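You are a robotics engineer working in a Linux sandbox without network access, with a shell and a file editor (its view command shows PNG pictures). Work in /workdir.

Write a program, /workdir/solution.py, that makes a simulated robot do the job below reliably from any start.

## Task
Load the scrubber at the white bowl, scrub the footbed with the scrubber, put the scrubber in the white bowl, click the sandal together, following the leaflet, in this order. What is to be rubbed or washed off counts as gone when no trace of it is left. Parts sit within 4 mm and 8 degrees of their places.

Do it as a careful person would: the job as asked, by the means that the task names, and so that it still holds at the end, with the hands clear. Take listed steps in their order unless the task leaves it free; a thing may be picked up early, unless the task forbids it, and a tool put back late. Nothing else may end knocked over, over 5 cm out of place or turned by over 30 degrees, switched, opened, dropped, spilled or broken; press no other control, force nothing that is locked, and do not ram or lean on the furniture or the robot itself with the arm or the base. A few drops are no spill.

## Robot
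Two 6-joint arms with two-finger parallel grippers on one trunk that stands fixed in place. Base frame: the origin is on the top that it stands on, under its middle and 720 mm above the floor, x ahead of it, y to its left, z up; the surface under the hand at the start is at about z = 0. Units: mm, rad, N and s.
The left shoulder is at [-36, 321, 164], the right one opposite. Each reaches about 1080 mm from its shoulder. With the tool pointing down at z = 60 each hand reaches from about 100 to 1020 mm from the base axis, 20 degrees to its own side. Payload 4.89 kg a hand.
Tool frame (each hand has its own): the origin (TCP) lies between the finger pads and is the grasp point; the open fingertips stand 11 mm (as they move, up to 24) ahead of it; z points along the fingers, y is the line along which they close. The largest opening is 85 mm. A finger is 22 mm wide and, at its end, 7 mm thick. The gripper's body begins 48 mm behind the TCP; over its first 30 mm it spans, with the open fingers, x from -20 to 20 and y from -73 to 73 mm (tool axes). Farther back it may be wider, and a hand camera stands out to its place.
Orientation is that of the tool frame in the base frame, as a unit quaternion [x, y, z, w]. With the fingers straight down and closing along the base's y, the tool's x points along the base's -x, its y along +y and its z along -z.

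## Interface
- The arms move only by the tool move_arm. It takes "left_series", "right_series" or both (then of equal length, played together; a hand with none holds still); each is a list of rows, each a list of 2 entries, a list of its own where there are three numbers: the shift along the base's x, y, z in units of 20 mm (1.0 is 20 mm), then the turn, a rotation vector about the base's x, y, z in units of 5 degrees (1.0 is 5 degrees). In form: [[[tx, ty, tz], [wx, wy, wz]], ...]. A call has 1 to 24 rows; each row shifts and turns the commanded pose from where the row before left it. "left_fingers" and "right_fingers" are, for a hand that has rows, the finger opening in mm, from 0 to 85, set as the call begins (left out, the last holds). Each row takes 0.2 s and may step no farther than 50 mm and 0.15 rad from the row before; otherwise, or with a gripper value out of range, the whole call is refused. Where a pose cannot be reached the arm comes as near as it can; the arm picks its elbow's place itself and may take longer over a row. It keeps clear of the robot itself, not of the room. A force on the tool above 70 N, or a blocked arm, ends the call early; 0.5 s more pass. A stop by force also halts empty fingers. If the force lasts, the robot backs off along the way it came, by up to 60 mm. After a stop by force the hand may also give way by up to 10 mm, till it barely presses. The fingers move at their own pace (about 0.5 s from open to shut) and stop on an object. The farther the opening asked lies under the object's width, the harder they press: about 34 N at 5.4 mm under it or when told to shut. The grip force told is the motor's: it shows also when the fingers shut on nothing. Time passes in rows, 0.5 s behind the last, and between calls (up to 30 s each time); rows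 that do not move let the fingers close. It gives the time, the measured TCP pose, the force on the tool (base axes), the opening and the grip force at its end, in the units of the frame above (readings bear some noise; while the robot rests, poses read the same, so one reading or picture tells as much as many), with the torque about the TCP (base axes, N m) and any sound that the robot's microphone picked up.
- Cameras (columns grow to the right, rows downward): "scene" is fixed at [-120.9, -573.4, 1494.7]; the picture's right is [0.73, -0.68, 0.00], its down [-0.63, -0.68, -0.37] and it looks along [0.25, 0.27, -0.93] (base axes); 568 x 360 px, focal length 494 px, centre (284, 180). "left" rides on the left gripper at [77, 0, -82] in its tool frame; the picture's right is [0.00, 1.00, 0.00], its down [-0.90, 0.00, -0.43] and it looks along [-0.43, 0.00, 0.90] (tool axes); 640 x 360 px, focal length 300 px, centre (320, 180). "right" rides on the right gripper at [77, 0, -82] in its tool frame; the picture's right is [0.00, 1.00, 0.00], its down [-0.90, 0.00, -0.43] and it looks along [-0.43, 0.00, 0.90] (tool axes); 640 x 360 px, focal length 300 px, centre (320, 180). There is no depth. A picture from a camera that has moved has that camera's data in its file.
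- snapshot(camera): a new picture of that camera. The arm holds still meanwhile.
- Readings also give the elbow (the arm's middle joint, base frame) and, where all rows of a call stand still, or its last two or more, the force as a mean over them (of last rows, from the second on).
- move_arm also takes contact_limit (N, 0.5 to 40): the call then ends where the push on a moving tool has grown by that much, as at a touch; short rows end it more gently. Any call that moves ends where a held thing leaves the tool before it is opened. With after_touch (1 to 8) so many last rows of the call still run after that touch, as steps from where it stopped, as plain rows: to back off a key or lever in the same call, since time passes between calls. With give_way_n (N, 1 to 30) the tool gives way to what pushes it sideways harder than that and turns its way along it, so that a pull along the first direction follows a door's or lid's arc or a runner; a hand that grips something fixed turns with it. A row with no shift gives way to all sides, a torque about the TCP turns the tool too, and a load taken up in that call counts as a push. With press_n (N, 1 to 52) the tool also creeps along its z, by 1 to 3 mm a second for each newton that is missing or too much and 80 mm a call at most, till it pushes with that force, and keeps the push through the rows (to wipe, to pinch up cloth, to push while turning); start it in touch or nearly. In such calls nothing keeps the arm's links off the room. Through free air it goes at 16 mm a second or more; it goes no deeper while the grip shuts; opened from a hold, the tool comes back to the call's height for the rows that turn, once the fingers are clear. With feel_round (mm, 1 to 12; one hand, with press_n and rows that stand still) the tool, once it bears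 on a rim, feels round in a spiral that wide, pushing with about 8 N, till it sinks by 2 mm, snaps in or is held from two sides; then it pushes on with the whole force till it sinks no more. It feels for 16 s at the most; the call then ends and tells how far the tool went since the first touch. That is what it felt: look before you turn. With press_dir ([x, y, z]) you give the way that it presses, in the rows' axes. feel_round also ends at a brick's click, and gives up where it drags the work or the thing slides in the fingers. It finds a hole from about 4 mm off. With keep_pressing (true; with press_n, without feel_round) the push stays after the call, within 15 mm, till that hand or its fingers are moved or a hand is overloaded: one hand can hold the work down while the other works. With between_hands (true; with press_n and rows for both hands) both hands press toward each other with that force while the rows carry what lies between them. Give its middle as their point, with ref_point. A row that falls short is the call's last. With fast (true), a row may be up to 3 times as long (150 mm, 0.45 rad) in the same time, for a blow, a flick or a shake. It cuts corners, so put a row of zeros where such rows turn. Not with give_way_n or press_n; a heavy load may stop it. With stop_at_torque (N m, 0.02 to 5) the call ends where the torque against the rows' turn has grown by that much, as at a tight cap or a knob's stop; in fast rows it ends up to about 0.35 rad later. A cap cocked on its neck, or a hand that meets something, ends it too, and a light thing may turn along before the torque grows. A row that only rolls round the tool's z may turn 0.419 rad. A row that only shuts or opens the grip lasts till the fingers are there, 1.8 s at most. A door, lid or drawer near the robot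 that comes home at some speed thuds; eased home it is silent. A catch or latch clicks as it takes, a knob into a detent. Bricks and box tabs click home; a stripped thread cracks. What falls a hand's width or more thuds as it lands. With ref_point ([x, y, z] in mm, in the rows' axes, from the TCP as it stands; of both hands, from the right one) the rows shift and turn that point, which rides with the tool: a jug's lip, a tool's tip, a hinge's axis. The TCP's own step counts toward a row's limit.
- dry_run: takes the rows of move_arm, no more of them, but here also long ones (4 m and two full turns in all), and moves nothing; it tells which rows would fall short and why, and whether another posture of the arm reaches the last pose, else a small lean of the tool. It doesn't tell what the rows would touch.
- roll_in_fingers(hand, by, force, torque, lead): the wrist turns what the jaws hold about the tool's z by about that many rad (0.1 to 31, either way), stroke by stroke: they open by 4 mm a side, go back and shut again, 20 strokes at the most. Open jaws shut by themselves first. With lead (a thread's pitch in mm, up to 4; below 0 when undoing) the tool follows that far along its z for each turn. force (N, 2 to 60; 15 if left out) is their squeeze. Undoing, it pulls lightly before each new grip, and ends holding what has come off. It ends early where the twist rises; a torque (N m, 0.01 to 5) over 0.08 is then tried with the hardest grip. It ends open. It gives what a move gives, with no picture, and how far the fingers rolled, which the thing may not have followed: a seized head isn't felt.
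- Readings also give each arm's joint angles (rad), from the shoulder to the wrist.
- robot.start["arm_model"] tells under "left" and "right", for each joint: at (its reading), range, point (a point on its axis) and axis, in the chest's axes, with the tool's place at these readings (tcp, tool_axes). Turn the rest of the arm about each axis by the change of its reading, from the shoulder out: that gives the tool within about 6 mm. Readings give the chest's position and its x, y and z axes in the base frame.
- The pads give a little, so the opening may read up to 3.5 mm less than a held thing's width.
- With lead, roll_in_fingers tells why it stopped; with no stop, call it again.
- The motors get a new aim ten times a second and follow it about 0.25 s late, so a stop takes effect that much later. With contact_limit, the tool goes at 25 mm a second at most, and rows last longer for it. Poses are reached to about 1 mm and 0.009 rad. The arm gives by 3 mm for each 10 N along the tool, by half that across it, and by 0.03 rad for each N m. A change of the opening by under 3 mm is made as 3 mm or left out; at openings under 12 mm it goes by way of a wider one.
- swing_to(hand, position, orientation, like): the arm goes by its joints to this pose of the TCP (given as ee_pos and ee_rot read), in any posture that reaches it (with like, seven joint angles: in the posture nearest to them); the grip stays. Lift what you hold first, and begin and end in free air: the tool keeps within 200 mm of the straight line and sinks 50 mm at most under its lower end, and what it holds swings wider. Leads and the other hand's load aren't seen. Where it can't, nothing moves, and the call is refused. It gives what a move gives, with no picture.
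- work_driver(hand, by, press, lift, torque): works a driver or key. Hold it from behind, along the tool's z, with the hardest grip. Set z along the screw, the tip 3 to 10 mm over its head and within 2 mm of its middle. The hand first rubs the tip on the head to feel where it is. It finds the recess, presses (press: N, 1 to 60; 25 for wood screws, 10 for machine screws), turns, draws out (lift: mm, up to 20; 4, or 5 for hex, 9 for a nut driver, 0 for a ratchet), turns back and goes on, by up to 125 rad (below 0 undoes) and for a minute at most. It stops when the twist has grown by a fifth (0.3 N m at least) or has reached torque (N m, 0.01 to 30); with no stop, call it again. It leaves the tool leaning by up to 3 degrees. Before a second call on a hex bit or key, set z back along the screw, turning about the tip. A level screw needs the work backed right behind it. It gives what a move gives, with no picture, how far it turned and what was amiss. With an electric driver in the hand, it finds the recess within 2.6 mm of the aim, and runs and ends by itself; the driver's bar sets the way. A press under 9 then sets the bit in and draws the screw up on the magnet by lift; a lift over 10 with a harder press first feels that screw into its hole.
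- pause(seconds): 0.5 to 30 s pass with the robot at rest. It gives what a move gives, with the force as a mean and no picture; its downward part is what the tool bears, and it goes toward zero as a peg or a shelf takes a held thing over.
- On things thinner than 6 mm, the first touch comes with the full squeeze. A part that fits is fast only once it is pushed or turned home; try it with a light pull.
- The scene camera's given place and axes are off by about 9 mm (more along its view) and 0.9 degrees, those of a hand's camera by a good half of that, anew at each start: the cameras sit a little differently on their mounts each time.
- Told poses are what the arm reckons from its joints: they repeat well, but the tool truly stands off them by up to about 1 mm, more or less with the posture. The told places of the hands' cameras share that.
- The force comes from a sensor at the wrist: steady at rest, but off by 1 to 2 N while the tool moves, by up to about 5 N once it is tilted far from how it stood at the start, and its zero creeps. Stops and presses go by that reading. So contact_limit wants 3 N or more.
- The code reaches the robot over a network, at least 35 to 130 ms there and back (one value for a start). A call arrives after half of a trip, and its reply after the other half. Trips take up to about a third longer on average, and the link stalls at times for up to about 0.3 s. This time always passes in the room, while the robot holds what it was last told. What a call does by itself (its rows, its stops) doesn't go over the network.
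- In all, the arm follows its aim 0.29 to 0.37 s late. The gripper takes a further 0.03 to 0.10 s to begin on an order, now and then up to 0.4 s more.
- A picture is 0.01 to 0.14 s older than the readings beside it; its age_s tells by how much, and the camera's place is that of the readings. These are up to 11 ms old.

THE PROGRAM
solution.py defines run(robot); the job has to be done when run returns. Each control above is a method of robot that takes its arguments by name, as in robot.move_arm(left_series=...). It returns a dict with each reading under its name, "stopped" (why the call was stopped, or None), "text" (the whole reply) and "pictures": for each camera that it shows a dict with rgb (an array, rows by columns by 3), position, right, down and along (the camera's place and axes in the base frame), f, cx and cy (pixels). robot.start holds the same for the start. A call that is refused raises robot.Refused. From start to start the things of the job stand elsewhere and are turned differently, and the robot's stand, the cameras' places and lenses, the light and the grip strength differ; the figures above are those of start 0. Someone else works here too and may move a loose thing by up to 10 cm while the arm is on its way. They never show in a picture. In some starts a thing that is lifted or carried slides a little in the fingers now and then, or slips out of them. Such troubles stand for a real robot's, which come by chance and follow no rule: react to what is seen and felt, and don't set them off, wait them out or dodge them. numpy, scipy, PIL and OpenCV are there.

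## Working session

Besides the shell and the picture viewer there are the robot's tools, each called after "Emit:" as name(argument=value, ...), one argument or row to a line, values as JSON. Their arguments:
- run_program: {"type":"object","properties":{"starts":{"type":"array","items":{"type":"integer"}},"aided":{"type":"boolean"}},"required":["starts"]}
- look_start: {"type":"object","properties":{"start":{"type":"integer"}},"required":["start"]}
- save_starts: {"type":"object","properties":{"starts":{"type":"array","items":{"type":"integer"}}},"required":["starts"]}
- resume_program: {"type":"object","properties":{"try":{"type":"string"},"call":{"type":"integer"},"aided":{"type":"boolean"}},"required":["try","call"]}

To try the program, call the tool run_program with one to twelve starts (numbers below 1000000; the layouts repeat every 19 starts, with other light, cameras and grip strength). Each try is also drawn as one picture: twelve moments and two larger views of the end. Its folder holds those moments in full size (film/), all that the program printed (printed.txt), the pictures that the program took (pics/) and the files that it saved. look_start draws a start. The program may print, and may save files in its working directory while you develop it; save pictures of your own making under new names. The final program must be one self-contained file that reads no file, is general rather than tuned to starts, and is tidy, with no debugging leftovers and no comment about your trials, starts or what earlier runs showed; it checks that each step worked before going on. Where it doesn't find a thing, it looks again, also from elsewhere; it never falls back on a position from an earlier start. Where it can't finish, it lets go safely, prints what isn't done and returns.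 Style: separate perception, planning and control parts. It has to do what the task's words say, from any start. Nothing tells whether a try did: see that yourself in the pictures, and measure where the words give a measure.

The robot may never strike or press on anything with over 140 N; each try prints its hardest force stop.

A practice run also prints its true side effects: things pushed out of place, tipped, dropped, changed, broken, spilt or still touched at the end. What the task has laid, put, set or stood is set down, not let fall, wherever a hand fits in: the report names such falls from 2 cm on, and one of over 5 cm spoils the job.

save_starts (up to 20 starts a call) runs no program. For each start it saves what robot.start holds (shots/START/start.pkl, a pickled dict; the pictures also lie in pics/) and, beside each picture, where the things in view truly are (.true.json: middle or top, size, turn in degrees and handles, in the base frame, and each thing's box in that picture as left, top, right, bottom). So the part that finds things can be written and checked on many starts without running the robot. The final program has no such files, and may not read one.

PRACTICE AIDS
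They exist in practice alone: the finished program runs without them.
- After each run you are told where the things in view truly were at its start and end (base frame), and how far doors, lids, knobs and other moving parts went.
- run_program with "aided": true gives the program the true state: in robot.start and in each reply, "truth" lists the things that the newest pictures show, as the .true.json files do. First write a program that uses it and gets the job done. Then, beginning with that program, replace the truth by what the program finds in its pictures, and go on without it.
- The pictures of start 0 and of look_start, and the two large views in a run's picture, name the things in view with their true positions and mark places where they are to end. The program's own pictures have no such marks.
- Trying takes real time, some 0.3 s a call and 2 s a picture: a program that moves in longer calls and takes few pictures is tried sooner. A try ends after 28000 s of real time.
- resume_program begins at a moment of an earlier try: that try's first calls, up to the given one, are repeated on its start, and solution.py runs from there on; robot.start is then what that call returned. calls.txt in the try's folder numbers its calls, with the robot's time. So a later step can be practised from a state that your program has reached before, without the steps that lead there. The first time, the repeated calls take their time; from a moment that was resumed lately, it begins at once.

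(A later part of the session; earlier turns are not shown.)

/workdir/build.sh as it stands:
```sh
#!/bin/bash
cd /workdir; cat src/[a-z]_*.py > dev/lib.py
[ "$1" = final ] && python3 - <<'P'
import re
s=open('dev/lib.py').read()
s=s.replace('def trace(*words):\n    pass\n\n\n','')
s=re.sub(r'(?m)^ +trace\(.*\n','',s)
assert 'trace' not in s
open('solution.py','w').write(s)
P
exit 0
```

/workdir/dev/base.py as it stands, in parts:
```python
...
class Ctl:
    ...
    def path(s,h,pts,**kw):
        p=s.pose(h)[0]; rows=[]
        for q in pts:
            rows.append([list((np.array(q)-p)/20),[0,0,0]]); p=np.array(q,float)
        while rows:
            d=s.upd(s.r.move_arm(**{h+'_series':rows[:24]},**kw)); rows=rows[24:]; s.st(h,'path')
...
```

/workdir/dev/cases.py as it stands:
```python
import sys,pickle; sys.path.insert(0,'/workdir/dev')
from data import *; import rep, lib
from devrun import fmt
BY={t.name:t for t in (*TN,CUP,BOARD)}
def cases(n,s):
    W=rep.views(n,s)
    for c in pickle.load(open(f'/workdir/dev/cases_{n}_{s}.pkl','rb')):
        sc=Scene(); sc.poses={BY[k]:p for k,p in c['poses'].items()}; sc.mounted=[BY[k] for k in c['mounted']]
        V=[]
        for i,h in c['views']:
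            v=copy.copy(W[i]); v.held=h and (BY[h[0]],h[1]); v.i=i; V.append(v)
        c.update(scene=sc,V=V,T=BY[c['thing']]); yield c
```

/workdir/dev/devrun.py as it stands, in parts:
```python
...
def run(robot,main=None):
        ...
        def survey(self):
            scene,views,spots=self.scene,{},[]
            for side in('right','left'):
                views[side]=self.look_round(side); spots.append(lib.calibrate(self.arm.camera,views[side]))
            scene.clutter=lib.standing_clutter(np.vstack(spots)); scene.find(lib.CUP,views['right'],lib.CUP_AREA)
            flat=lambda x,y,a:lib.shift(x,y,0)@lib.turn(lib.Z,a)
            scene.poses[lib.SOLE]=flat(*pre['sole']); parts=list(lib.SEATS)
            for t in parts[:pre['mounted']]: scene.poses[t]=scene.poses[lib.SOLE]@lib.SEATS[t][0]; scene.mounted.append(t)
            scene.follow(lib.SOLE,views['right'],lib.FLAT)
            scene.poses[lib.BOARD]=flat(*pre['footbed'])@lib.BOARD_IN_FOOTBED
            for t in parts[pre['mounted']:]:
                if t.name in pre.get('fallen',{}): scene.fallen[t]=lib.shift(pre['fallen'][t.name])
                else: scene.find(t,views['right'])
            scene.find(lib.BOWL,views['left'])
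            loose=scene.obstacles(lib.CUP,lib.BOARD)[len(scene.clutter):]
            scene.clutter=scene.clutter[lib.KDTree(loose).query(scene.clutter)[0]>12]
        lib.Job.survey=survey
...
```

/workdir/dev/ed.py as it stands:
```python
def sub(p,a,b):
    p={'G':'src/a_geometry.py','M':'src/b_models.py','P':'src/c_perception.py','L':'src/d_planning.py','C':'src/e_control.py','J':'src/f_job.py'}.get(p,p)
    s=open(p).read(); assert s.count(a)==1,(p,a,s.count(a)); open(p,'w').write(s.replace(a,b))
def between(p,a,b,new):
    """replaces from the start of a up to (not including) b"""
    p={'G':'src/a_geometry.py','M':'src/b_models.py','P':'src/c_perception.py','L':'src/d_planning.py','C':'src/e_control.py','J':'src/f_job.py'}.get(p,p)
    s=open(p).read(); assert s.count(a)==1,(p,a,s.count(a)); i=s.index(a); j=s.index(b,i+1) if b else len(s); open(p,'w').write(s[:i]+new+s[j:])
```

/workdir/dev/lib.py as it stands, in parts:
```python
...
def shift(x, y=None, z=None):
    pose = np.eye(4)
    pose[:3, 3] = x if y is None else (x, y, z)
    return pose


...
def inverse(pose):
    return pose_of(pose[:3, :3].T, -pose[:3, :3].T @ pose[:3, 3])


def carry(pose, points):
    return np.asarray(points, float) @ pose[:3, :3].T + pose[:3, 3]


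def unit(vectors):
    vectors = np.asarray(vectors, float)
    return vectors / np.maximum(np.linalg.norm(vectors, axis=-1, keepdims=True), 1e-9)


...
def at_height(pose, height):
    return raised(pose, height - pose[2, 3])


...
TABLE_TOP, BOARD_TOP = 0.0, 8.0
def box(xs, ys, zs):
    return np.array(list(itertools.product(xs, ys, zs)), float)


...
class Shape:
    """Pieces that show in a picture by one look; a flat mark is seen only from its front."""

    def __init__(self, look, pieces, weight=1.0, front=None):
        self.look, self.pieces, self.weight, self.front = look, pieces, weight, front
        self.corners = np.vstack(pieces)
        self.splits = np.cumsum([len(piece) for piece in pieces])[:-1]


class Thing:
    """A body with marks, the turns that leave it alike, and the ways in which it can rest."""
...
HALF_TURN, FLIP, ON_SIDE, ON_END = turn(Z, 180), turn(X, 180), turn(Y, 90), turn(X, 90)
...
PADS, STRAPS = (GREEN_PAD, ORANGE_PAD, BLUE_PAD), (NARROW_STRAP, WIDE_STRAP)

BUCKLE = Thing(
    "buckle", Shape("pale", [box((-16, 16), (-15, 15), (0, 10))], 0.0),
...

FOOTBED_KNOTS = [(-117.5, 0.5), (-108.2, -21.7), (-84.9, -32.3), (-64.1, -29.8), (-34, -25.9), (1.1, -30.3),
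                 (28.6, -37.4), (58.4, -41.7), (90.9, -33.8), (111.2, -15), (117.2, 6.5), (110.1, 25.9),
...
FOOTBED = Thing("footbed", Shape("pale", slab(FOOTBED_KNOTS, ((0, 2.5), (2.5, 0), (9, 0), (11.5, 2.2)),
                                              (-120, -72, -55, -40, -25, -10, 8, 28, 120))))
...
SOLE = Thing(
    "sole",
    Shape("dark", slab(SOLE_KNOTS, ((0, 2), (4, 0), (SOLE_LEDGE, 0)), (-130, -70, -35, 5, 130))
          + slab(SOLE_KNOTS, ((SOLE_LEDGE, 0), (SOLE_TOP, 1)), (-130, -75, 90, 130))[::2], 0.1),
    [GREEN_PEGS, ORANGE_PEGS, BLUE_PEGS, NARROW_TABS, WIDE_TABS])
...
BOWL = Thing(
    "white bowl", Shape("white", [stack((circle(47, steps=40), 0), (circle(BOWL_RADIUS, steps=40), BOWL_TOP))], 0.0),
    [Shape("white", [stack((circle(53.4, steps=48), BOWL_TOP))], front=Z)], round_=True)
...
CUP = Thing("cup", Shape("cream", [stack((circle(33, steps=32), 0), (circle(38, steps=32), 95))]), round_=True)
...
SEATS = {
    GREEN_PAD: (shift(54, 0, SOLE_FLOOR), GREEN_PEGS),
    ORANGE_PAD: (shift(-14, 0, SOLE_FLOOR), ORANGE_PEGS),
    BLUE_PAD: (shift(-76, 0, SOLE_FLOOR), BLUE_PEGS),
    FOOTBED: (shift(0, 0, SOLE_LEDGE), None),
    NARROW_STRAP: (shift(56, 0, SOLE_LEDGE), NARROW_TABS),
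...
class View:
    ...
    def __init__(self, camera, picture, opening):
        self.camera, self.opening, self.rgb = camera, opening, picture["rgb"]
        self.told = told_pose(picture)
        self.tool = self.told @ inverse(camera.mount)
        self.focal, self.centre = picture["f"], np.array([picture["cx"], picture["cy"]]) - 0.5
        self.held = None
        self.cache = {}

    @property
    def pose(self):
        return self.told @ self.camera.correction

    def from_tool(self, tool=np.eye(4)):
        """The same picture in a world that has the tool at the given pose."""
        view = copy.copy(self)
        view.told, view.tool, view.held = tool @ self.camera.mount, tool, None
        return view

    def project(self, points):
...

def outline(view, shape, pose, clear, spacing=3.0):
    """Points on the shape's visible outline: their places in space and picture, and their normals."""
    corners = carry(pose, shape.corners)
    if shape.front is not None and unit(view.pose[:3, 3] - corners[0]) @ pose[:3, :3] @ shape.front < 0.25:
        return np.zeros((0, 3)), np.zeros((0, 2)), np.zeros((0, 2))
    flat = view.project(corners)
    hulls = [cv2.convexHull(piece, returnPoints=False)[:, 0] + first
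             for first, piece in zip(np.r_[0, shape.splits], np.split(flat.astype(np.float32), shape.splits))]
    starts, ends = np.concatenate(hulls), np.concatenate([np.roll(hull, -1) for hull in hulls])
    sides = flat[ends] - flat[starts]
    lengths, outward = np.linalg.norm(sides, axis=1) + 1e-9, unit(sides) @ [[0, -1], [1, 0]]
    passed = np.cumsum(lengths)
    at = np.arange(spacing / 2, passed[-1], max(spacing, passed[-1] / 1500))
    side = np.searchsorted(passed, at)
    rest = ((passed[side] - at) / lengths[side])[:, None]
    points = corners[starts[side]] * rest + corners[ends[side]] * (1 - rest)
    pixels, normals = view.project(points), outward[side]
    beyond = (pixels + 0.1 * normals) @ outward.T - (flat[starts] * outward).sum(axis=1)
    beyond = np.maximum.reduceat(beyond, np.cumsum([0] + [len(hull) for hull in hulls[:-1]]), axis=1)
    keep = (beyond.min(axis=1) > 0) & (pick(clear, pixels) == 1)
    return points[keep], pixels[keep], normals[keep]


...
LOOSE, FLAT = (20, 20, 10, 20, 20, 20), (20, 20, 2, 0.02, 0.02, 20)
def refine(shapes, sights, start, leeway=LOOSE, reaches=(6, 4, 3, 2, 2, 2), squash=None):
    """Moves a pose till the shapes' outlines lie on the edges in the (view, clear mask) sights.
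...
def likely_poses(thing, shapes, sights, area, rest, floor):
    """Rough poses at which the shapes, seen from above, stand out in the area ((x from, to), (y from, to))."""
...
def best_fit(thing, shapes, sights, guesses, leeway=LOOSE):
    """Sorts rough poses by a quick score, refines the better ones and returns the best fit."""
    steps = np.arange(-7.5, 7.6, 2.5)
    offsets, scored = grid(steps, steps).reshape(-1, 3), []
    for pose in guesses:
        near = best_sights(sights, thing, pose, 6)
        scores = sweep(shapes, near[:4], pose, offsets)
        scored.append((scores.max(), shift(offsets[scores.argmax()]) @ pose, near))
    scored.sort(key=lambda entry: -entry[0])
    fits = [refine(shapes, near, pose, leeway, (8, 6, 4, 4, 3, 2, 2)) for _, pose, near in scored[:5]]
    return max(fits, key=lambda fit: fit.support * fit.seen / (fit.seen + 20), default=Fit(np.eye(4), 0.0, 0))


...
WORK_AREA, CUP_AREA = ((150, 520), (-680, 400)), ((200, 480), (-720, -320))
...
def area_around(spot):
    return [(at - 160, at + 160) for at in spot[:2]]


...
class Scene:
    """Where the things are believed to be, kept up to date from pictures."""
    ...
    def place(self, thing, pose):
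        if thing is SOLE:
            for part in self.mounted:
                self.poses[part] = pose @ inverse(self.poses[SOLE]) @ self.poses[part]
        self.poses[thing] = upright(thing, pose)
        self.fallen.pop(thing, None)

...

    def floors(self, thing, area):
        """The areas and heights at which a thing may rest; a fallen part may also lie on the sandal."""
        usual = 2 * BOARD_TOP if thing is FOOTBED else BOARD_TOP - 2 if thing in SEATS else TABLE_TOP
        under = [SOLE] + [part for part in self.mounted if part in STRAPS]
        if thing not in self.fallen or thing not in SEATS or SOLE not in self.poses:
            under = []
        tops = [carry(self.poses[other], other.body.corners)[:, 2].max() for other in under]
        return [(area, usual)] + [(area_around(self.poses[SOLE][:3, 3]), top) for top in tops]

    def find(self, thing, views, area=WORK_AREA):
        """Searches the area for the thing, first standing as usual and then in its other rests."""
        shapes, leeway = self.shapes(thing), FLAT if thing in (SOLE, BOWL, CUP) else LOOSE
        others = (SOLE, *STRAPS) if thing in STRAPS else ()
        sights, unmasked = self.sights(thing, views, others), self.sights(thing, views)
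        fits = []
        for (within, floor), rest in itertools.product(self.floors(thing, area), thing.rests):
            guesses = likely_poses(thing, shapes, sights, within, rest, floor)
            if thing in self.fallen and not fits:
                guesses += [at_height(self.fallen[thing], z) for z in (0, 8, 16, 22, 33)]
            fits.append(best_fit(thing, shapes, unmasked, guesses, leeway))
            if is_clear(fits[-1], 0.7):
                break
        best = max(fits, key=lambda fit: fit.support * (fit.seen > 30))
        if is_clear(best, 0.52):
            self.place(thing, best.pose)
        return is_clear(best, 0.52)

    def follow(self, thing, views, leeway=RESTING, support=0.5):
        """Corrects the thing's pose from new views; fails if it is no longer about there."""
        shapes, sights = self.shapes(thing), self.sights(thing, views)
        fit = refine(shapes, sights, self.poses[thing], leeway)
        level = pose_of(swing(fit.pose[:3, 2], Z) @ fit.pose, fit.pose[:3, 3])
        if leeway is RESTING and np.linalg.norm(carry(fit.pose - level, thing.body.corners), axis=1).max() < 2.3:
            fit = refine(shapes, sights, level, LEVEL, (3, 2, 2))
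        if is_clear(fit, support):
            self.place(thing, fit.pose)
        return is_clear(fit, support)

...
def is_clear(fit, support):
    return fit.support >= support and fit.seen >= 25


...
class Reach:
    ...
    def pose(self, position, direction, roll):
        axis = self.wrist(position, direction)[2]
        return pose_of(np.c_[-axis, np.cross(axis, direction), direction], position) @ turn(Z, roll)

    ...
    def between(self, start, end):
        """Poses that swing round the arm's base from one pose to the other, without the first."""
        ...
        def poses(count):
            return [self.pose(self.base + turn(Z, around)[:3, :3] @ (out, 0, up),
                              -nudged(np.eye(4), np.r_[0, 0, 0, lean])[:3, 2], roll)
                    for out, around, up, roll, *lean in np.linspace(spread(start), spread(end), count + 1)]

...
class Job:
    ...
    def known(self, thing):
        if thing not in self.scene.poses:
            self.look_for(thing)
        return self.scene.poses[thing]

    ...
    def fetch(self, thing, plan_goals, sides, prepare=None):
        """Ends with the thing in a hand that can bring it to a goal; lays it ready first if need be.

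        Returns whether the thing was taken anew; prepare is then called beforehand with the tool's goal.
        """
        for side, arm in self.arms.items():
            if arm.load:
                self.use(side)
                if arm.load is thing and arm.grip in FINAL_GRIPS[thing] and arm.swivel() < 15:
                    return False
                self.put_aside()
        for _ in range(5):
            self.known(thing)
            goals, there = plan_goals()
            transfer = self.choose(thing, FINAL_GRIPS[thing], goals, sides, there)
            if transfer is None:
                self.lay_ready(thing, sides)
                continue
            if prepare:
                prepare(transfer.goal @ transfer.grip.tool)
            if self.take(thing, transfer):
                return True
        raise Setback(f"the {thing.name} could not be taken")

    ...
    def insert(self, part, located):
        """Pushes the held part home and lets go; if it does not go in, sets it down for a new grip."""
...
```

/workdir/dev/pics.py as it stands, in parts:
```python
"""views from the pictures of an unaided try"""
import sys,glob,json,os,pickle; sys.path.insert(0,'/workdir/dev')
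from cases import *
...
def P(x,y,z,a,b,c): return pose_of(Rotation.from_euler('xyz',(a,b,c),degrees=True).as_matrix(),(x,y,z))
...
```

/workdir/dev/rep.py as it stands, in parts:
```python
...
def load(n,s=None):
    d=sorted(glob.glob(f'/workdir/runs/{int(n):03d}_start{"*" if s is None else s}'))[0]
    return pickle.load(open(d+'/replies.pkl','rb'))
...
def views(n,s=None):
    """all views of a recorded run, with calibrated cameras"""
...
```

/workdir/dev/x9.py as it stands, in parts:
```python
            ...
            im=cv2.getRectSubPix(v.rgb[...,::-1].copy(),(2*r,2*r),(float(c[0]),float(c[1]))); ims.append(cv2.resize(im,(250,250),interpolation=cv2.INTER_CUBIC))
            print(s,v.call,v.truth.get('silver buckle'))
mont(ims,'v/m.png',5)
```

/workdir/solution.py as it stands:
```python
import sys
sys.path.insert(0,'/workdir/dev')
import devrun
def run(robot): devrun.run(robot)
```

View /workdir/v/m.png

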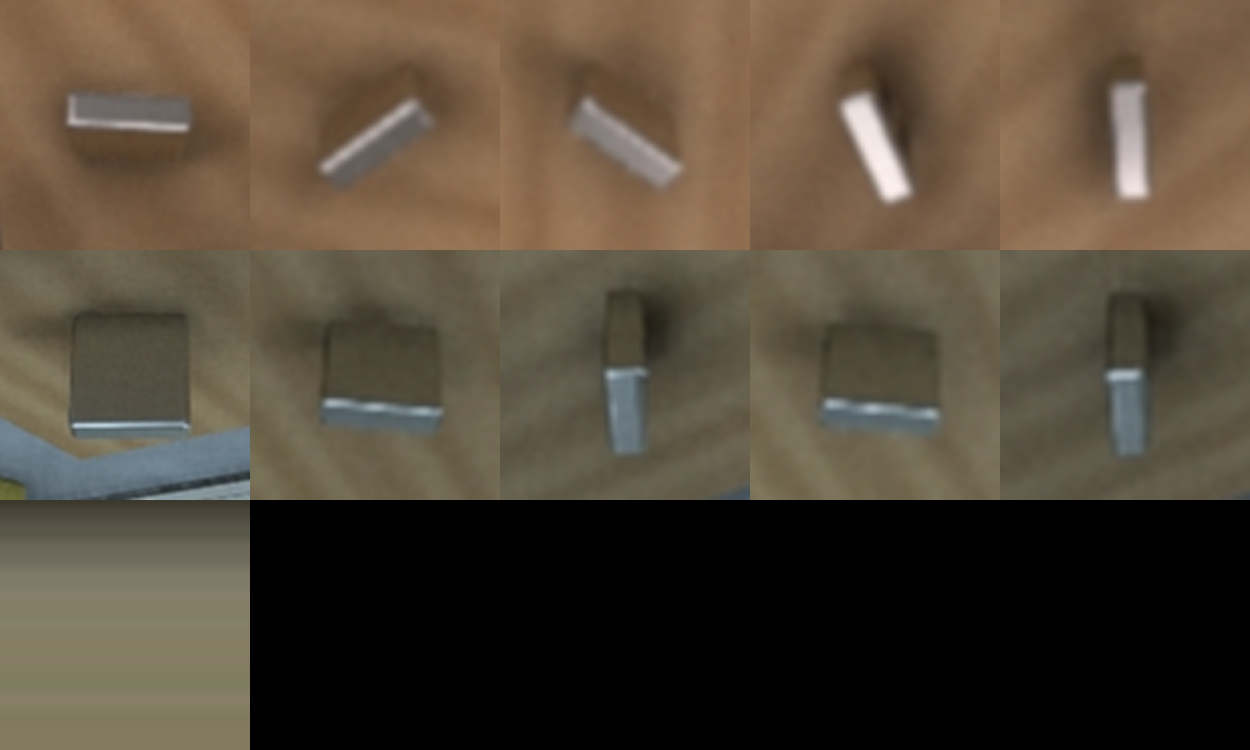

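```bash
cd /workdir && python3 - <<'E'
import sys; sys.path.insert(0,'/workdir/dev')
from ed import *
sub('M','''    """Pieces that show in a picture by one look; a flat mark is seen only from its front."""

    def __init__(self, look, pieces, weight=1.0, front=None):
        self.look, self.pieces, self.weight, self.front = look, pieces, weight, front
''','''    """Pieces that show in a picture by one look; a flat mark is seen only from its front."""

    def __init__(self, look, pieces, weight=1.0, front=None, shiny=False):
        self.look, self.pieces, self.weight, self.front, self.shiny = look, pieces, weight, front, shiny
''')
between('M','BUCKLE = Thing(','FOOTBED_KNOTS =','''BUCKLE_FACES = [(box((-15.1, 15.1), (-14.2, 14.2), (10,)), Z), (box((-15.1, 15.1), (-14.2, 14.2), (0,)), -Z),
                *[(box((16 * side,), (-14.2, 14.2), (0.6, 9.4)), side * X) for side in (-1, 1)],
                *[(box((-15.1, 15.1), (15 * side,), (0.6, 9.4)), side * Y) for side in (-1, 1)]]
BUCKLE = Thing(
    "buckle", Shape("pale", [box((-16, 16), (-15, 15), (0, 10))], 0.0),
    [Shape("hole", [box((-11.5, 11.5), (y - 3.85, y + 3.85), (10,)) for y in (-6.2, 6.2)], 2.0, Z),
     *[Shape("pale", [face], 0.5, front, shiny=True) for face, front in BUCKLE_FACES]],
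    (HALF_TURN,), (FLIP, ON_SIDE, ON_END))

''')
sub('P','''        self.held = None
        self.cache = {}
''','''        self.up, self.held, self.cache = Z, None, {}
''')
sub('P','''        view.told, view.tool, view.held = tool @ self.camera.mount, tool, None
''','''        view.told, view.tool, view.held = tool @ self.camera.mount, tool, None
        view.up = (tool @ inverse(self.tool))[:3, :3] @ self.up
''')
sub('P','''def outline(view, shape, pose, clear, spacing=3.0):''','''def faces_camera(view, shape, pose):
    """Whether a flat mark shows; a shiny one has to mirror what is above it, not the table."""
    toward, normal = unit(view.pose[:3, 3] - carry(pose, shape.corners[0])), pose[:3, :3] @ shape.front
    mirrored = 2 * (toward @ normal) * normal - toward
    return toward @ normal > 0.25 and (mirrored @ view.up > 0.2 or not shape.shiny)


def outline(view, shape, pose, clear, spacing=3.0):''')
sub('P','''    corners = carry(pose, shape.corners)
    if shape.front is not None and unit(view.pose[:3, 3] - corners[0]) @ pose[:3, :3] @ shape.front < 0.25:
        return np.zeros((0, 3)), np.zeros((0, 2)), np.zeros((0, 2))
''','''    if shape.front is not None and not faces_camera(view, shape, pose):
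        return np.zeros((0, 3)), np.zeros((0, 2)), np.zeros((0, 2))
    corners = carry(pose, shape.corners)
''')
sub('P','''    fits = [refine(shapes, near, pose, leeway, (8, 6, 4, 4, 3, 2, 2)) for _, pose, near in scored[:5]]
''','''    fits = [refine(shapes, near, pose, leeway, (8, 6, 4, 4, 3, 2, 2)) for _, pose, near in scored[:5]]
    fits = [fit for fit in fits if carry(fit.pose, thing.skin)[:, 2].min() > TABLE_TOP - 8]
''')
between('P','''    def floors(self, thing, area):''','''    def follow(self''','''    def floors(self, thing, area):
        """The areas and heights at which a thing may rest; a part may also have fallen on the sandal."""
        usual = 2 * BOARD_TOP if thing is FOOTBED else BOARD_TOP - 2 if thing in SEATS else TABLE_TOP
        under = [SOLE, *set(STRAPS) & set(self.mounted)] if thing in SEATS and SOLE in self.poses else []
        tops = sorted(carry(self.poses[other], other.body.corners)[:, 2].max() for other in under)
        return [(area, usual)] + [(area_around(self.poses[SOLE][:3, 3]), top) for top in tops]

    def find(self, thing, views, area=WORK_AREA):
        """Searches the area for the thing, first standing as usual and then in its other rests."""
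        shapes, leeway = self.shapes(thing), FLAT if thing in (SOLE, BOWL, CUP) else LOOSE
        others = (SOLE, *STRAPS) if thing in STRAPS else ()
        sights, unmasked = self.sights(thing, views, others), self.sights(thing, views)
        fits = []
        for rest, (within, floor) in itertools.product(thing.rests, self.floors(thing, area)):
            guesses = likely_poses(thing, shapes, sights, within, rest, floor)
            if thing in self.fallen and not fits:
                guesses += [at_height(self.fallen[thing], z) for z in (0, 8, 16, 22, 33)]
            fits.append(best_fit(thing, shapes, unmasked, guesses, leeway))
            if is_clear(fits[-1], 0.6 if thing is BUCKLE else 0.7):
                break
        best = max(fits, key=lambda fit: fit.support * (fit.seen > 30))
        if is_clear(best, 0.52):
            self.place(thing, best.pose)
        return is_clear(best, 0.52)

''')
sub('J','''            self.known(thing)
            goals, there = plan_goals()
''','''            for missing in [thing] + [part for part in SEATS if part in self.scene.fallen]:
                self.known(missing)
            goals, there = plan_goals()
''')
E
./build.sh && cat > dev/x8.py <<'E'
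import sys; sys.path.insert(0,'/workdir/dev')
from pics import *
import lib
o=lib.is_clear
def scene(sole):
    sc=Scene(); sc.poses[SOLE]=P(sole[0],sole[1],0,0,0,sole[2])
    for t in (*PADS,FOOTBED,*STRAPS): sc.poses[t]=sc.poses[SOLE]@SEATS[t][0]; sc.mounted.append(t)
    return sc
for s,sole,groups in ((304,(230,-40.8,117.7),((320,336),(374,392),(393,415),(416,440))),(306,(267,-107.6,-4.1),((284,300),(331,347),(348,371),(372,395))),(307,(222.4,-49.8,-40.8),((387,403),(417,432),(433,456),(457,480)))):
    W=rep.views(36,s)
    for a,b in groups:
        vs=[v for v in W if a<=v.call<=b]; tr=[v.truth['silver buckle'] for v in vs if 'silver buckle' in v.truth][0]
        seen=[]; lib.is_clear=lambda fit,s:(seen.append(fit),o(fit,s))[1]
        sc=scene(sole); t=time.time(); r=sc.find(BUCKLE,vs,area_around(tr['centre']) if len(vs)<6 else WORK_AREA)
        f=seen[-1]; print(s,len(vs),r,round(time.time()-t,1),tr['centre'],tr.get('tilt'),carry(f.pose,BUCKLE.middle).round(),fmt(f),f.pose[:3,2].round(1),' '.join('%.2f'%f.support for f in seen[:-2]))
E
python3 dev/x8.py
```

```text
304 4 True 0.8 [232.0, -44.0, 91.0] 0 [232. -44.  90.] [sup 0.95 n376 (231.8 -44.5 85.1 | 1.4 1.1 117.7)] [0. 0. 1.] 0.16 0.22 0.95
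304 4 True 1.4 [349.0, -379.0, 24.0] 90 [ 354. -382.   23.] [sup 0.96 n96 (357.6 -384.8 25.4 | 179.5 65.3 -32.1)] [-0.8  0.5 -0.4] 0.21 0.22 0.23 0.25 0.31 0.35 0.35 0.12 0.96
304 7 True 2.1 [349.0, -379.0, 24.0] 90 [ 348. -380.   21.] [sup 0.96 n97 (344.3 -377.3 20.6 | -49.9 85.7 -83.4)] [ 0.8 -0.6  0. ] 0.29 0.16 0.27 0.22 0.25 0.24 0.10 0.30 0.96
304 8 True 1.8 [349.0, -379.0, 24.0] 90 [ 348. -380.   23.] [sup 0.88 n157 (344.1 -377.0 22.5 | -68.6 88.3 -101.8)] [ 0.8 -0.5  0. ] 0.34 0.22 0.29 0.31 0.27 0.36 0.22 0.23 0.88
306 4 True 1.1 [263.0, -108.0, 91.0] 0 [ 263. -108.   92.] [sup 0.95 n386 (263.1 -108.1 86.9 | -0.8 0.6 -4.3)] [0. 0. 1.] 0.30 0.22 0.40 0.95
306 4 True 1.5 [351.0, -431.0, 24.0] 90 [ 351. -431.   22.] [sup 0.96 n79 (346.9 -427.9 22.3 | -85.3 88.0 -116.4)] [ 0.9 -0.5  0. ] 0.21 0.43 0.31 0.35 0.26 0.50 0.55 0.50 0.96
306 7 True 2.3 [351.0, -431.0, 24.0] 90 [ 351. -430.   22.] [sup 0.95 n79 (346.4 -428.1 22.0 | -124.2 87.3 -152.9)] [ 0.9 -0.5 -0. ] 0.33 0.36 0.17 0.32 0.33 0.30 0.34 0.33 0.95
306 8 True 2.0 [351.0, -431.0, 24.0] 90 [ 347. -428.   23.] [sup 0.92 n160 (343.0 -425.5 25.0 | 177.7 71.2 149.6)] [ 0.8 -0.4 -0.3] 0.41 0.33 0.28 0.38 0.35 0.37 0.19 0.29 0.92
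307 4 True 1.1 [219.0, -48.0, 91.0] 0 [219. -47.  92.] [sup 0.94 n377 (219.2 -47.6 86.7 | 1.4 1.0 134.6)] [0. 0. 1.] 0.10 0.21 0.30 0.94
307 4 True 1.2 [219.0, -48.0, 91.0] 0 [219. -47.  91.] [sup 0.93 n377 (219.2 -47.5 86.5 | 1.3 0.5 134.8)] [0. 0. 1.] 0.14 0.21 0.28 0.93
307 8 True 0.8 [219.0, -48.0, 91.0] 0 [219. -47.  91.] [sup 0.91 n188 (219.1 -47.0 85.9 | -0.3 -3.1 135.3)] [ 0. -0.  1.] 0.32 0.32 0.91
307 7 True 1.3 [219.0, -48.0, 91.0] 0 [219. -47.  90.] [sup 0.83 n241 (219.4 -47.0 85.2 | -0.3 0.2 135.0)] [-0. -0.  1.] 0.23 0.18 0.34 0.83
```

```bash
cd /workdir && python3 - <<'E'
import sys; sys.path.insert(0,'/workdir/dev')
from ed import *
sub('P','''        shapes, leeway = self.shapes(thing), FLAT if thing in (SOLE, BOWL, CUP) else LOOSE
        others = (SOLE, *STRAPS) if thing in STRAPS else ()
''','''        shapes, others = self.shapes(thing), (SOLE, *STRAPS) if thing in STRAPS else ()
''')
sub('P','''            fits.append(best_fit(thing, shapes, unmasked, guesses, leeway))
''','''            stands_level = thing in (SOLE, BOWL, CUP) or (thing is BUCKLE and abs(rest[2, 2]) < 0.5)
            fits.append(best_fit(thing, shapes, unmasked, guesses, FLAT if stands_level else LOOSE))
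''')
sub('dev/devrun.py','''            scene.find(lib.BOWL,views['left'])
''','''            scene.find(lib.BOWL,views['left'])
            if pre.get('wrong'): b=lib.shift(lib.BUCKLE.middle); scene.poses[lib.BUCKLE]=scene.poses[lib.BUCKLE]@b@lib.FLIP@lib.inverse(b)
''')
E
./build.sh && python3 dev/x8.py | grep " 90 \["; cat > dev/cfg.py <<'E'
SKIP=['scrub','pad','footbed','strap']
MAXSB=4
STARTS=[]
QUEUE=[]
PRESET=dict(sole=(230,-40.8,117.7),footbed=(267,-356,-90),mounted=6,wrong=True)
E
```

```text
304 4 True 1.6 [349.0, -379.0, 24.0] 90 [ 348. -379.   21.] [sup 0.92 n96 (344.0 -376.4 21.5 | 31.4 90.0 0.0)] [ 0.9 -0.5 -0. ] 0.21 0.22 0.23 0.25 0.31 0.35 0.35 0.12 0.92
304 7 True 2.3 [349.0, -379.0, 24.0] 90 [ 348. -379.   21.] [sup 0.98 n96 (344.0 -376.1 21.1 | -67.1 90.0 -99.0)] [ 0.8 -0.5  0. ] 0.29 0.16 0.27 0.22 0.25 0.24 0.10 0.30 0.98
304 8 True 1.8 [349.0, -379.0, 24.0] 90 [ 348. -379.   22.] [sup 0.88 n156 (344.3 -376.5 22.5 | -79.4 90.0 -112.2)] [ 0.8 -0.5  0. ] 0.34 0.22 0.29 0.31 0.27 0.36 0.22 0.23 0.88
306 4 True 1.5 [351.0, -431.0, 24.0] 90 [ 352. -430.   22.] [sup 0.96 n77 (347.4 -427.7 22.0 | -65.5 90.0 -94.3)] [ 0.9 -0.5  0. ] 0.21 0.43 0.31 0.35 0.26 0.50 0.55 0.50 0.96
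306 7 True 2.3 [351.0, -431.0, 24.0] 90 [ 352. -430.   22.] [sup 0.95 n77 (347.1 -427.6 21.9 | -92.9 90.0 -120.8)] [ 0.9 -0.5 -0. ] 0.33 0.36 0.17 0.32 0.33 0.30 0.34 0.33 0.95
306 8 True 1.9 [351.0, -431.0, 24.0] 90 [ 352. -430.   23.] [sup 0.87 n164 (347.4 -428.0 23.2 | -163.7 90.0 167.9)] [ 0.9 -0.5 -0. ] 0.41 0.33 0.28 0.38 0.35 0.37 0.19 0.29 0.87/workdir/dev/x8.py:15: UserWarning: Gimbal lock detected. Setting third angle to zero since it is not possible to uniquely determine all angles.
  f=seen[-1]; print(s,len(vs),r,round(time.time()-t,1),tr['centre'],tr.get('tilt'),carry(f.pose,BUCKLE.middle).round(),fmt(f),f.pose[:3,2].round(1),' '.join('%.2f'%f.support for f in seen[:-2]))
```

Emit:
resume_program(
  try="036_start304",
  call=381,
  aided=true,
)

```text
start 304: the program ran to its end; ended at 908 s after 197 calls; force stops 0; side effects: none; picture: runs/037_start304/film.png
truly, at the start (base frame, mm): scrubber middle [237.0, 155.0, 43.0], turned -73.0 degrees; white bowl middle [253.0, 276.0, 30.0], turned -10.0 degrees; footbed middle [267.0, -356.0, 22.0], turned -90.0 degrees; black sandal sole middle [230.0, -41.0, 15.0], turned 118.0 degrees; blue heel pad middle [442.0, -468.0, 14.0], turned -172.0 degrees; orange arch pad middle [329.0, -505.0, 12.0], turned -178.0 degrees; green ball pad middle [420.0, -390.0, 14.0], turned -90.0 degrees; wide strap middle [447.0, -221.0, 25.0], turned 37.0 degrees; narrow strap middle [390.0, -310.0, 33.0], turned -90.0 degrees; silver buckle middle [343.0, -421.0, 13.0], turned 58.0 degrees; white wipe middle [475.0, -91.0, 30.0], its own corners [[470.0, -13.0, 26.0], [408.0, -155.0, 2.0], [522.0, -179.0, 0.0], [494.0, -19.0, 24.0]], 58% lying open; horsehair polish brush middle [300.0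, -880.0, 19.0], turned -78.0 degrees; yellow tape roll middle [480.0, -48.0, 15.0], turned -50.0 degrees; yellow hand brush middle [520.0, 62.0, 12.0], turned -73.0 degrees; steel dish for used swabs middle [300.0, -700.0, 9.0], turned -2.0 degrees; black left sandal middle [642.0, -18.0, 40.0], turned 45.0 degrees
truly, at the end (base frame, mm): scrubber middle [237.0, 155.0, 43.0], turned -73.0 degrees; white bowl middle [253.0, 276.0, 30.0], turned -10.0 degrees; footbed middle [230.0, -40.0, 28.0], turned 118.0 degrees; black sandal sole middle [230.0, -40.0, 15.0], turned 118.0 degrees; wide strap middle [232.0, -44.0, 56.0], turned -62.0 degrees; narrow strap middle [204.0, 9.0, 47.0], turned -63.0 degrees; silver buckle middle [349.0, -380.0, 13.0], turned 149.0 degrees; sandal board middle [335.0, -355.0, 11.0], turned -90.0 degrees; cream brush cup middle [310.0, -570.0, 48.0], turned -90.0 degrees; sandal leaflet middle [609.0, -400.0, 120.0], turned -84.0 degrees; sponge middle [450.0, -610.0, 16.0]; green screw cap middle [620.0, -610.0, 165.0], turned -90.0 degrees; steel dish for used swabs middle [300.0, -700.0, 9.0], turned -2.0 degrees; shoe soap bottle middle [620.0, -610.0, 85.0], turned -90.0 degrees; white wipe middle [475.0, -91.0, 30.0], its own corners [[470.0, -13.0, 26.0], [408.0, -155.0, 2.0], [522.0, -179.0, 0.0], [494.0, -19.0, 24.0]], 58% lying open; nail brush middle [450.0, -750.0, 17.0], turned -20.0 degrees
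truly, parts that move: steel pump dish slides from 0 (shut) to 6 (open) mm: -0 at the start, -0 to -0 on the way, -0 at the end
Setback: the buckle slipped out of the fingers
The buckle is not where it was.
Setback: there is no way to take the buckle
Setback: there is no way to take the buckle
Setback: there is no way to take the buckle
Setback: there is no way to take the buckle
in run
    try: (main or lib.run)(rec)
         ~~~~~~~~~~~~~~~~~^^^^^
  File "/workdir/dev/lib.py", line 1989, in run
    job.attempt(steps[0][1])
    ~~~~~~~~~~~^^^^^^^^^^^^^
  File "/workdir/dev/lib.py", line 1502, in attempt
    print("Setback:", setback)
    ~~~~~^^^^^^^^^^^^^^^^^^^^^
  File "/workdir/dev/devrun.py", line 36, in pr
    if rec.sb>cfg.MAXSB: builtins.print(*w); raise DevCap('dev cap')
                                             ^^^^^^^^^^^^^^^^^^^^^^^
devrun.DevCap: dev cap
```

```bash
cd /workdir && sed -n 3,22p runs/037_start304/log.txt | cut -c1-150; python3 - <<'E'
import sys; sys.path.insert(0,'/workdir/dev')
import rep
for n in (36,37):
    st,log=rep.load(n,304); last=None
    for k,(name,kw,d) in enumerate(log):
        for t in d.get('truth',[]) or []:
            if 'leaflet' in t['name'] and t['centre']!=last: last=t['centre']; print(n,k+1,t['centre'],t['yaw'])
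E
```

```text
 49/14  find buckle True [sup 0.88 n157 (344.3 -376.4 22.3 | -102.1 90.0 -134.9)] 
 49/14  find white bowl True [sup 0.96 n269 (252.1 275.5 -0.9 | 0.0 -0.0 0.6)] 
 49/14  PRINT Done: look round
 58/15  follow buckle True [sup 0.98 n40 (352.9 -381.8 22.3 | 74.0 90.0 -137.9)] moved 0.2 0.9
 61/15  grip buckle (331.6 -368.6 38.8 | 180.0 -45.0 -31.9) 0.4 30.0 30.5 [2.5, 0.5, 1.8]
 62/15     ~ ['stopped in row 5 (left hand): the held thing left the tool; the commanded pose is now the measured one']
 62/15  PRINT Setback: the buckle slipped out of the fingers
 80/19  find buckle True [sup 0.98 n96 (358.0 -385.3 26.7 | 179.0 63.1 -32.7)] 
 87/20  follow buckle True [sup 0.96 n39 (358.5 -385.8 26.7 | 179.0 63.3 -32.8)] moved 0.7 0.2
 90/20  grip buckle (363.7 -388.9 48.3 | -179.5 -18.3 147.9) 0.3 30.0 30.1 [-0.7, -0.3, -0.7]
 93/21  in hand buckle [sup 0.79 n46 (-3.4 0.3 21.5 | -0.2 -32.9 180.0) sq-0.01]
 96/22  in hand buckle [sup 0.84 n47 (-2.8 0.3 21.6 | -0.1 -33.0 -179.9) sq-0.02]
 98/22     ~ ['stopped in row 5 (right hand): the force on the tool changed by as much as was asked; the commanded pose now l']
 98/22  set down buckle -6.8 [-2.6, -1.4, 1.8]
110/23  follow buckle False [sup 0.13 n39 (351.4 -381.8 24.0 | -59.3 89.7 90.7)] moved 0.5 0.2
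127/27  find buckle True [sup 1.00 n144 (348.8 -378.9 15.9 | -178.7 3.1 149.5)] moved 9.0 178.4
127/27  PRINT The buckle is not where it was.
144/31  find buckle True [sup 1.00 n144 (348.8 -378.9 15.6 | -178.7 2.2 149.3)] moved 0.3 0.9
144/31  PRINT Setback: there is no way to take the buckle
161/35  find buckle True [sup 1.00 n144 (348.7 -378.8 16.0 | -178.8 1.7 149.5)] moved 0.4 0.5
36 5 [590.0, -390.0, 120.0] -90.0
37 1 [590.0, -390.0, 120.0] -90.0
37 98 [595.0, -392.0, 120.0] -89.0
37 100 [609.0, -400.0, 120.0] -84.0
```

```bash
cd /workdir; ls; ls src dev; wc -l src/*; cat build.sh; cat dev/cfg.py
```

```text
build.sh
dev
pics
runs
shots
solution.py
src
start0
v
dev:
__pycache__
ba.py
base.py
cal.pkl
cal_0.pkl
cal_1.pkl
cal_16_3.pkl
cal_16_4.pkl
cal_18_5.pkl
cal_19_1.pkl
cal_19_15.pkl
cal_19_2.pkl
cal_19_4.pkl
cal_19_7.pkl
cal_19_9.pkl
cal_2.pkl
cal_20_101.pkl
cal_20_102.pkl
cal_20_103.pkl
cal_20_104.pkl
cal_20_105.pkl
cal_20_106.pkl
cal_21_107.pkl
cal_21_108.pkl
cal_21_109.pkl
cal_21_110.pkl
cal_21_111.pkl
cal_21_112.pkl
cal_21_113.pkl
cal_21_114.pkl
cal_21_115.pkl
cal_21_116.pkl
cal_21_117.pkl
cal_21_118.pkl
cal_22_128.pkl
cal_22_130.pkl
cal_22_131.pkl
cal_22_132.pkl
cal_23_126.pkl
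cal_23_128.pkl
cal_27_126.pkl
cal_3.pkl
cal_36_304.pkl
cal_36_306.pkl
cal_36_307.pkl
cal_4.pkl
cal_5.pkl
cal_6.pkl
cal_7.pkl
cal_8.pkl
cal_9.pkl
cases.py
cases_20_101.pkl
cases_20_102.pkl
cases_20_103.pkl
cases_20_104.pkl
cases_20_105.pkl
cases_20_106.pkl
cases_21_107.pkl
cases_21_108.pkl
cases_21_109.pkl
cases_21_110.pkl
cases_21_111.pkl
cases_21_112.pkl
cases_21_113.pkl
cases_21_114.pkl
cases_21_115.pkl
cases_21_116.pkl
cases_21_117.pkl
cases_21_118.pkl
cfg.py
collect.py
data.py
devrun.py
dirtcorr.py
dirtview.py
ed.py
geo.py
learn.py
lib.py
lib020.py
lib021.py
lib022.py
lib023.py
lib024.py
lib025.py
lib026.py
lib027.py
lib029.py
mont.py
pics.py
poses_0.pkl
poses_1.pkl
poses_2.pkl
poses_3.pkl
poses_4.pkl
poses_5.pkl
poses_6.pkl
poses_7.pkl
poses_8.pkl
poses_9.pkl
queue
rep.py
replay.py
slides.py
sol028.py
sol031.py
sol032.py
stub.py
t1.py
t2.py
t3.py
t4.py
t5.py
t6.py
t7.py
t8.py
t9.py
verify.py
x1.py
x2.py
x3.py
x4.py
x5.py
x6.py
x7.py
x8.py
x9.py

src:
__pycache__
a_geometry.py
b_models.py
c_perception.py
d_planning.py
e_control.py
f_job.py
      0 src/__pycache__
    104 src/a_geometry.py
    252 src/b_models.py
    600 src/c_perception.py
    333 src/d_planning.py
    160 src/e_control.py
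    546 src/f_job.py
   1995 total
#!/bin/bash
cd /workdir; cat src/[a-z]_*.py > dev/lib.py
[ "$1" = final ] && python3 - <<'P'
import re
s=open('dev/lib.py').read()
s=s.replace('def trace(*words):\n    pass\n\n\n','')
s=re.sub(r'(?m)^ +trace\(.*\n','',s)
assert 'trace' not in s
open('solution.py','w').write(s)
P
exit 0
SKIP=['scrub','pad','footbed','strap']
MAXSB=4
STARTS=[]
QUEUE=[]
PRESET=dict(sole=(230,-40.8,117.7),footbed=(267,-356,-90),mounted=6,wrong=True)wc: src/__pycache__: Is a directory
```

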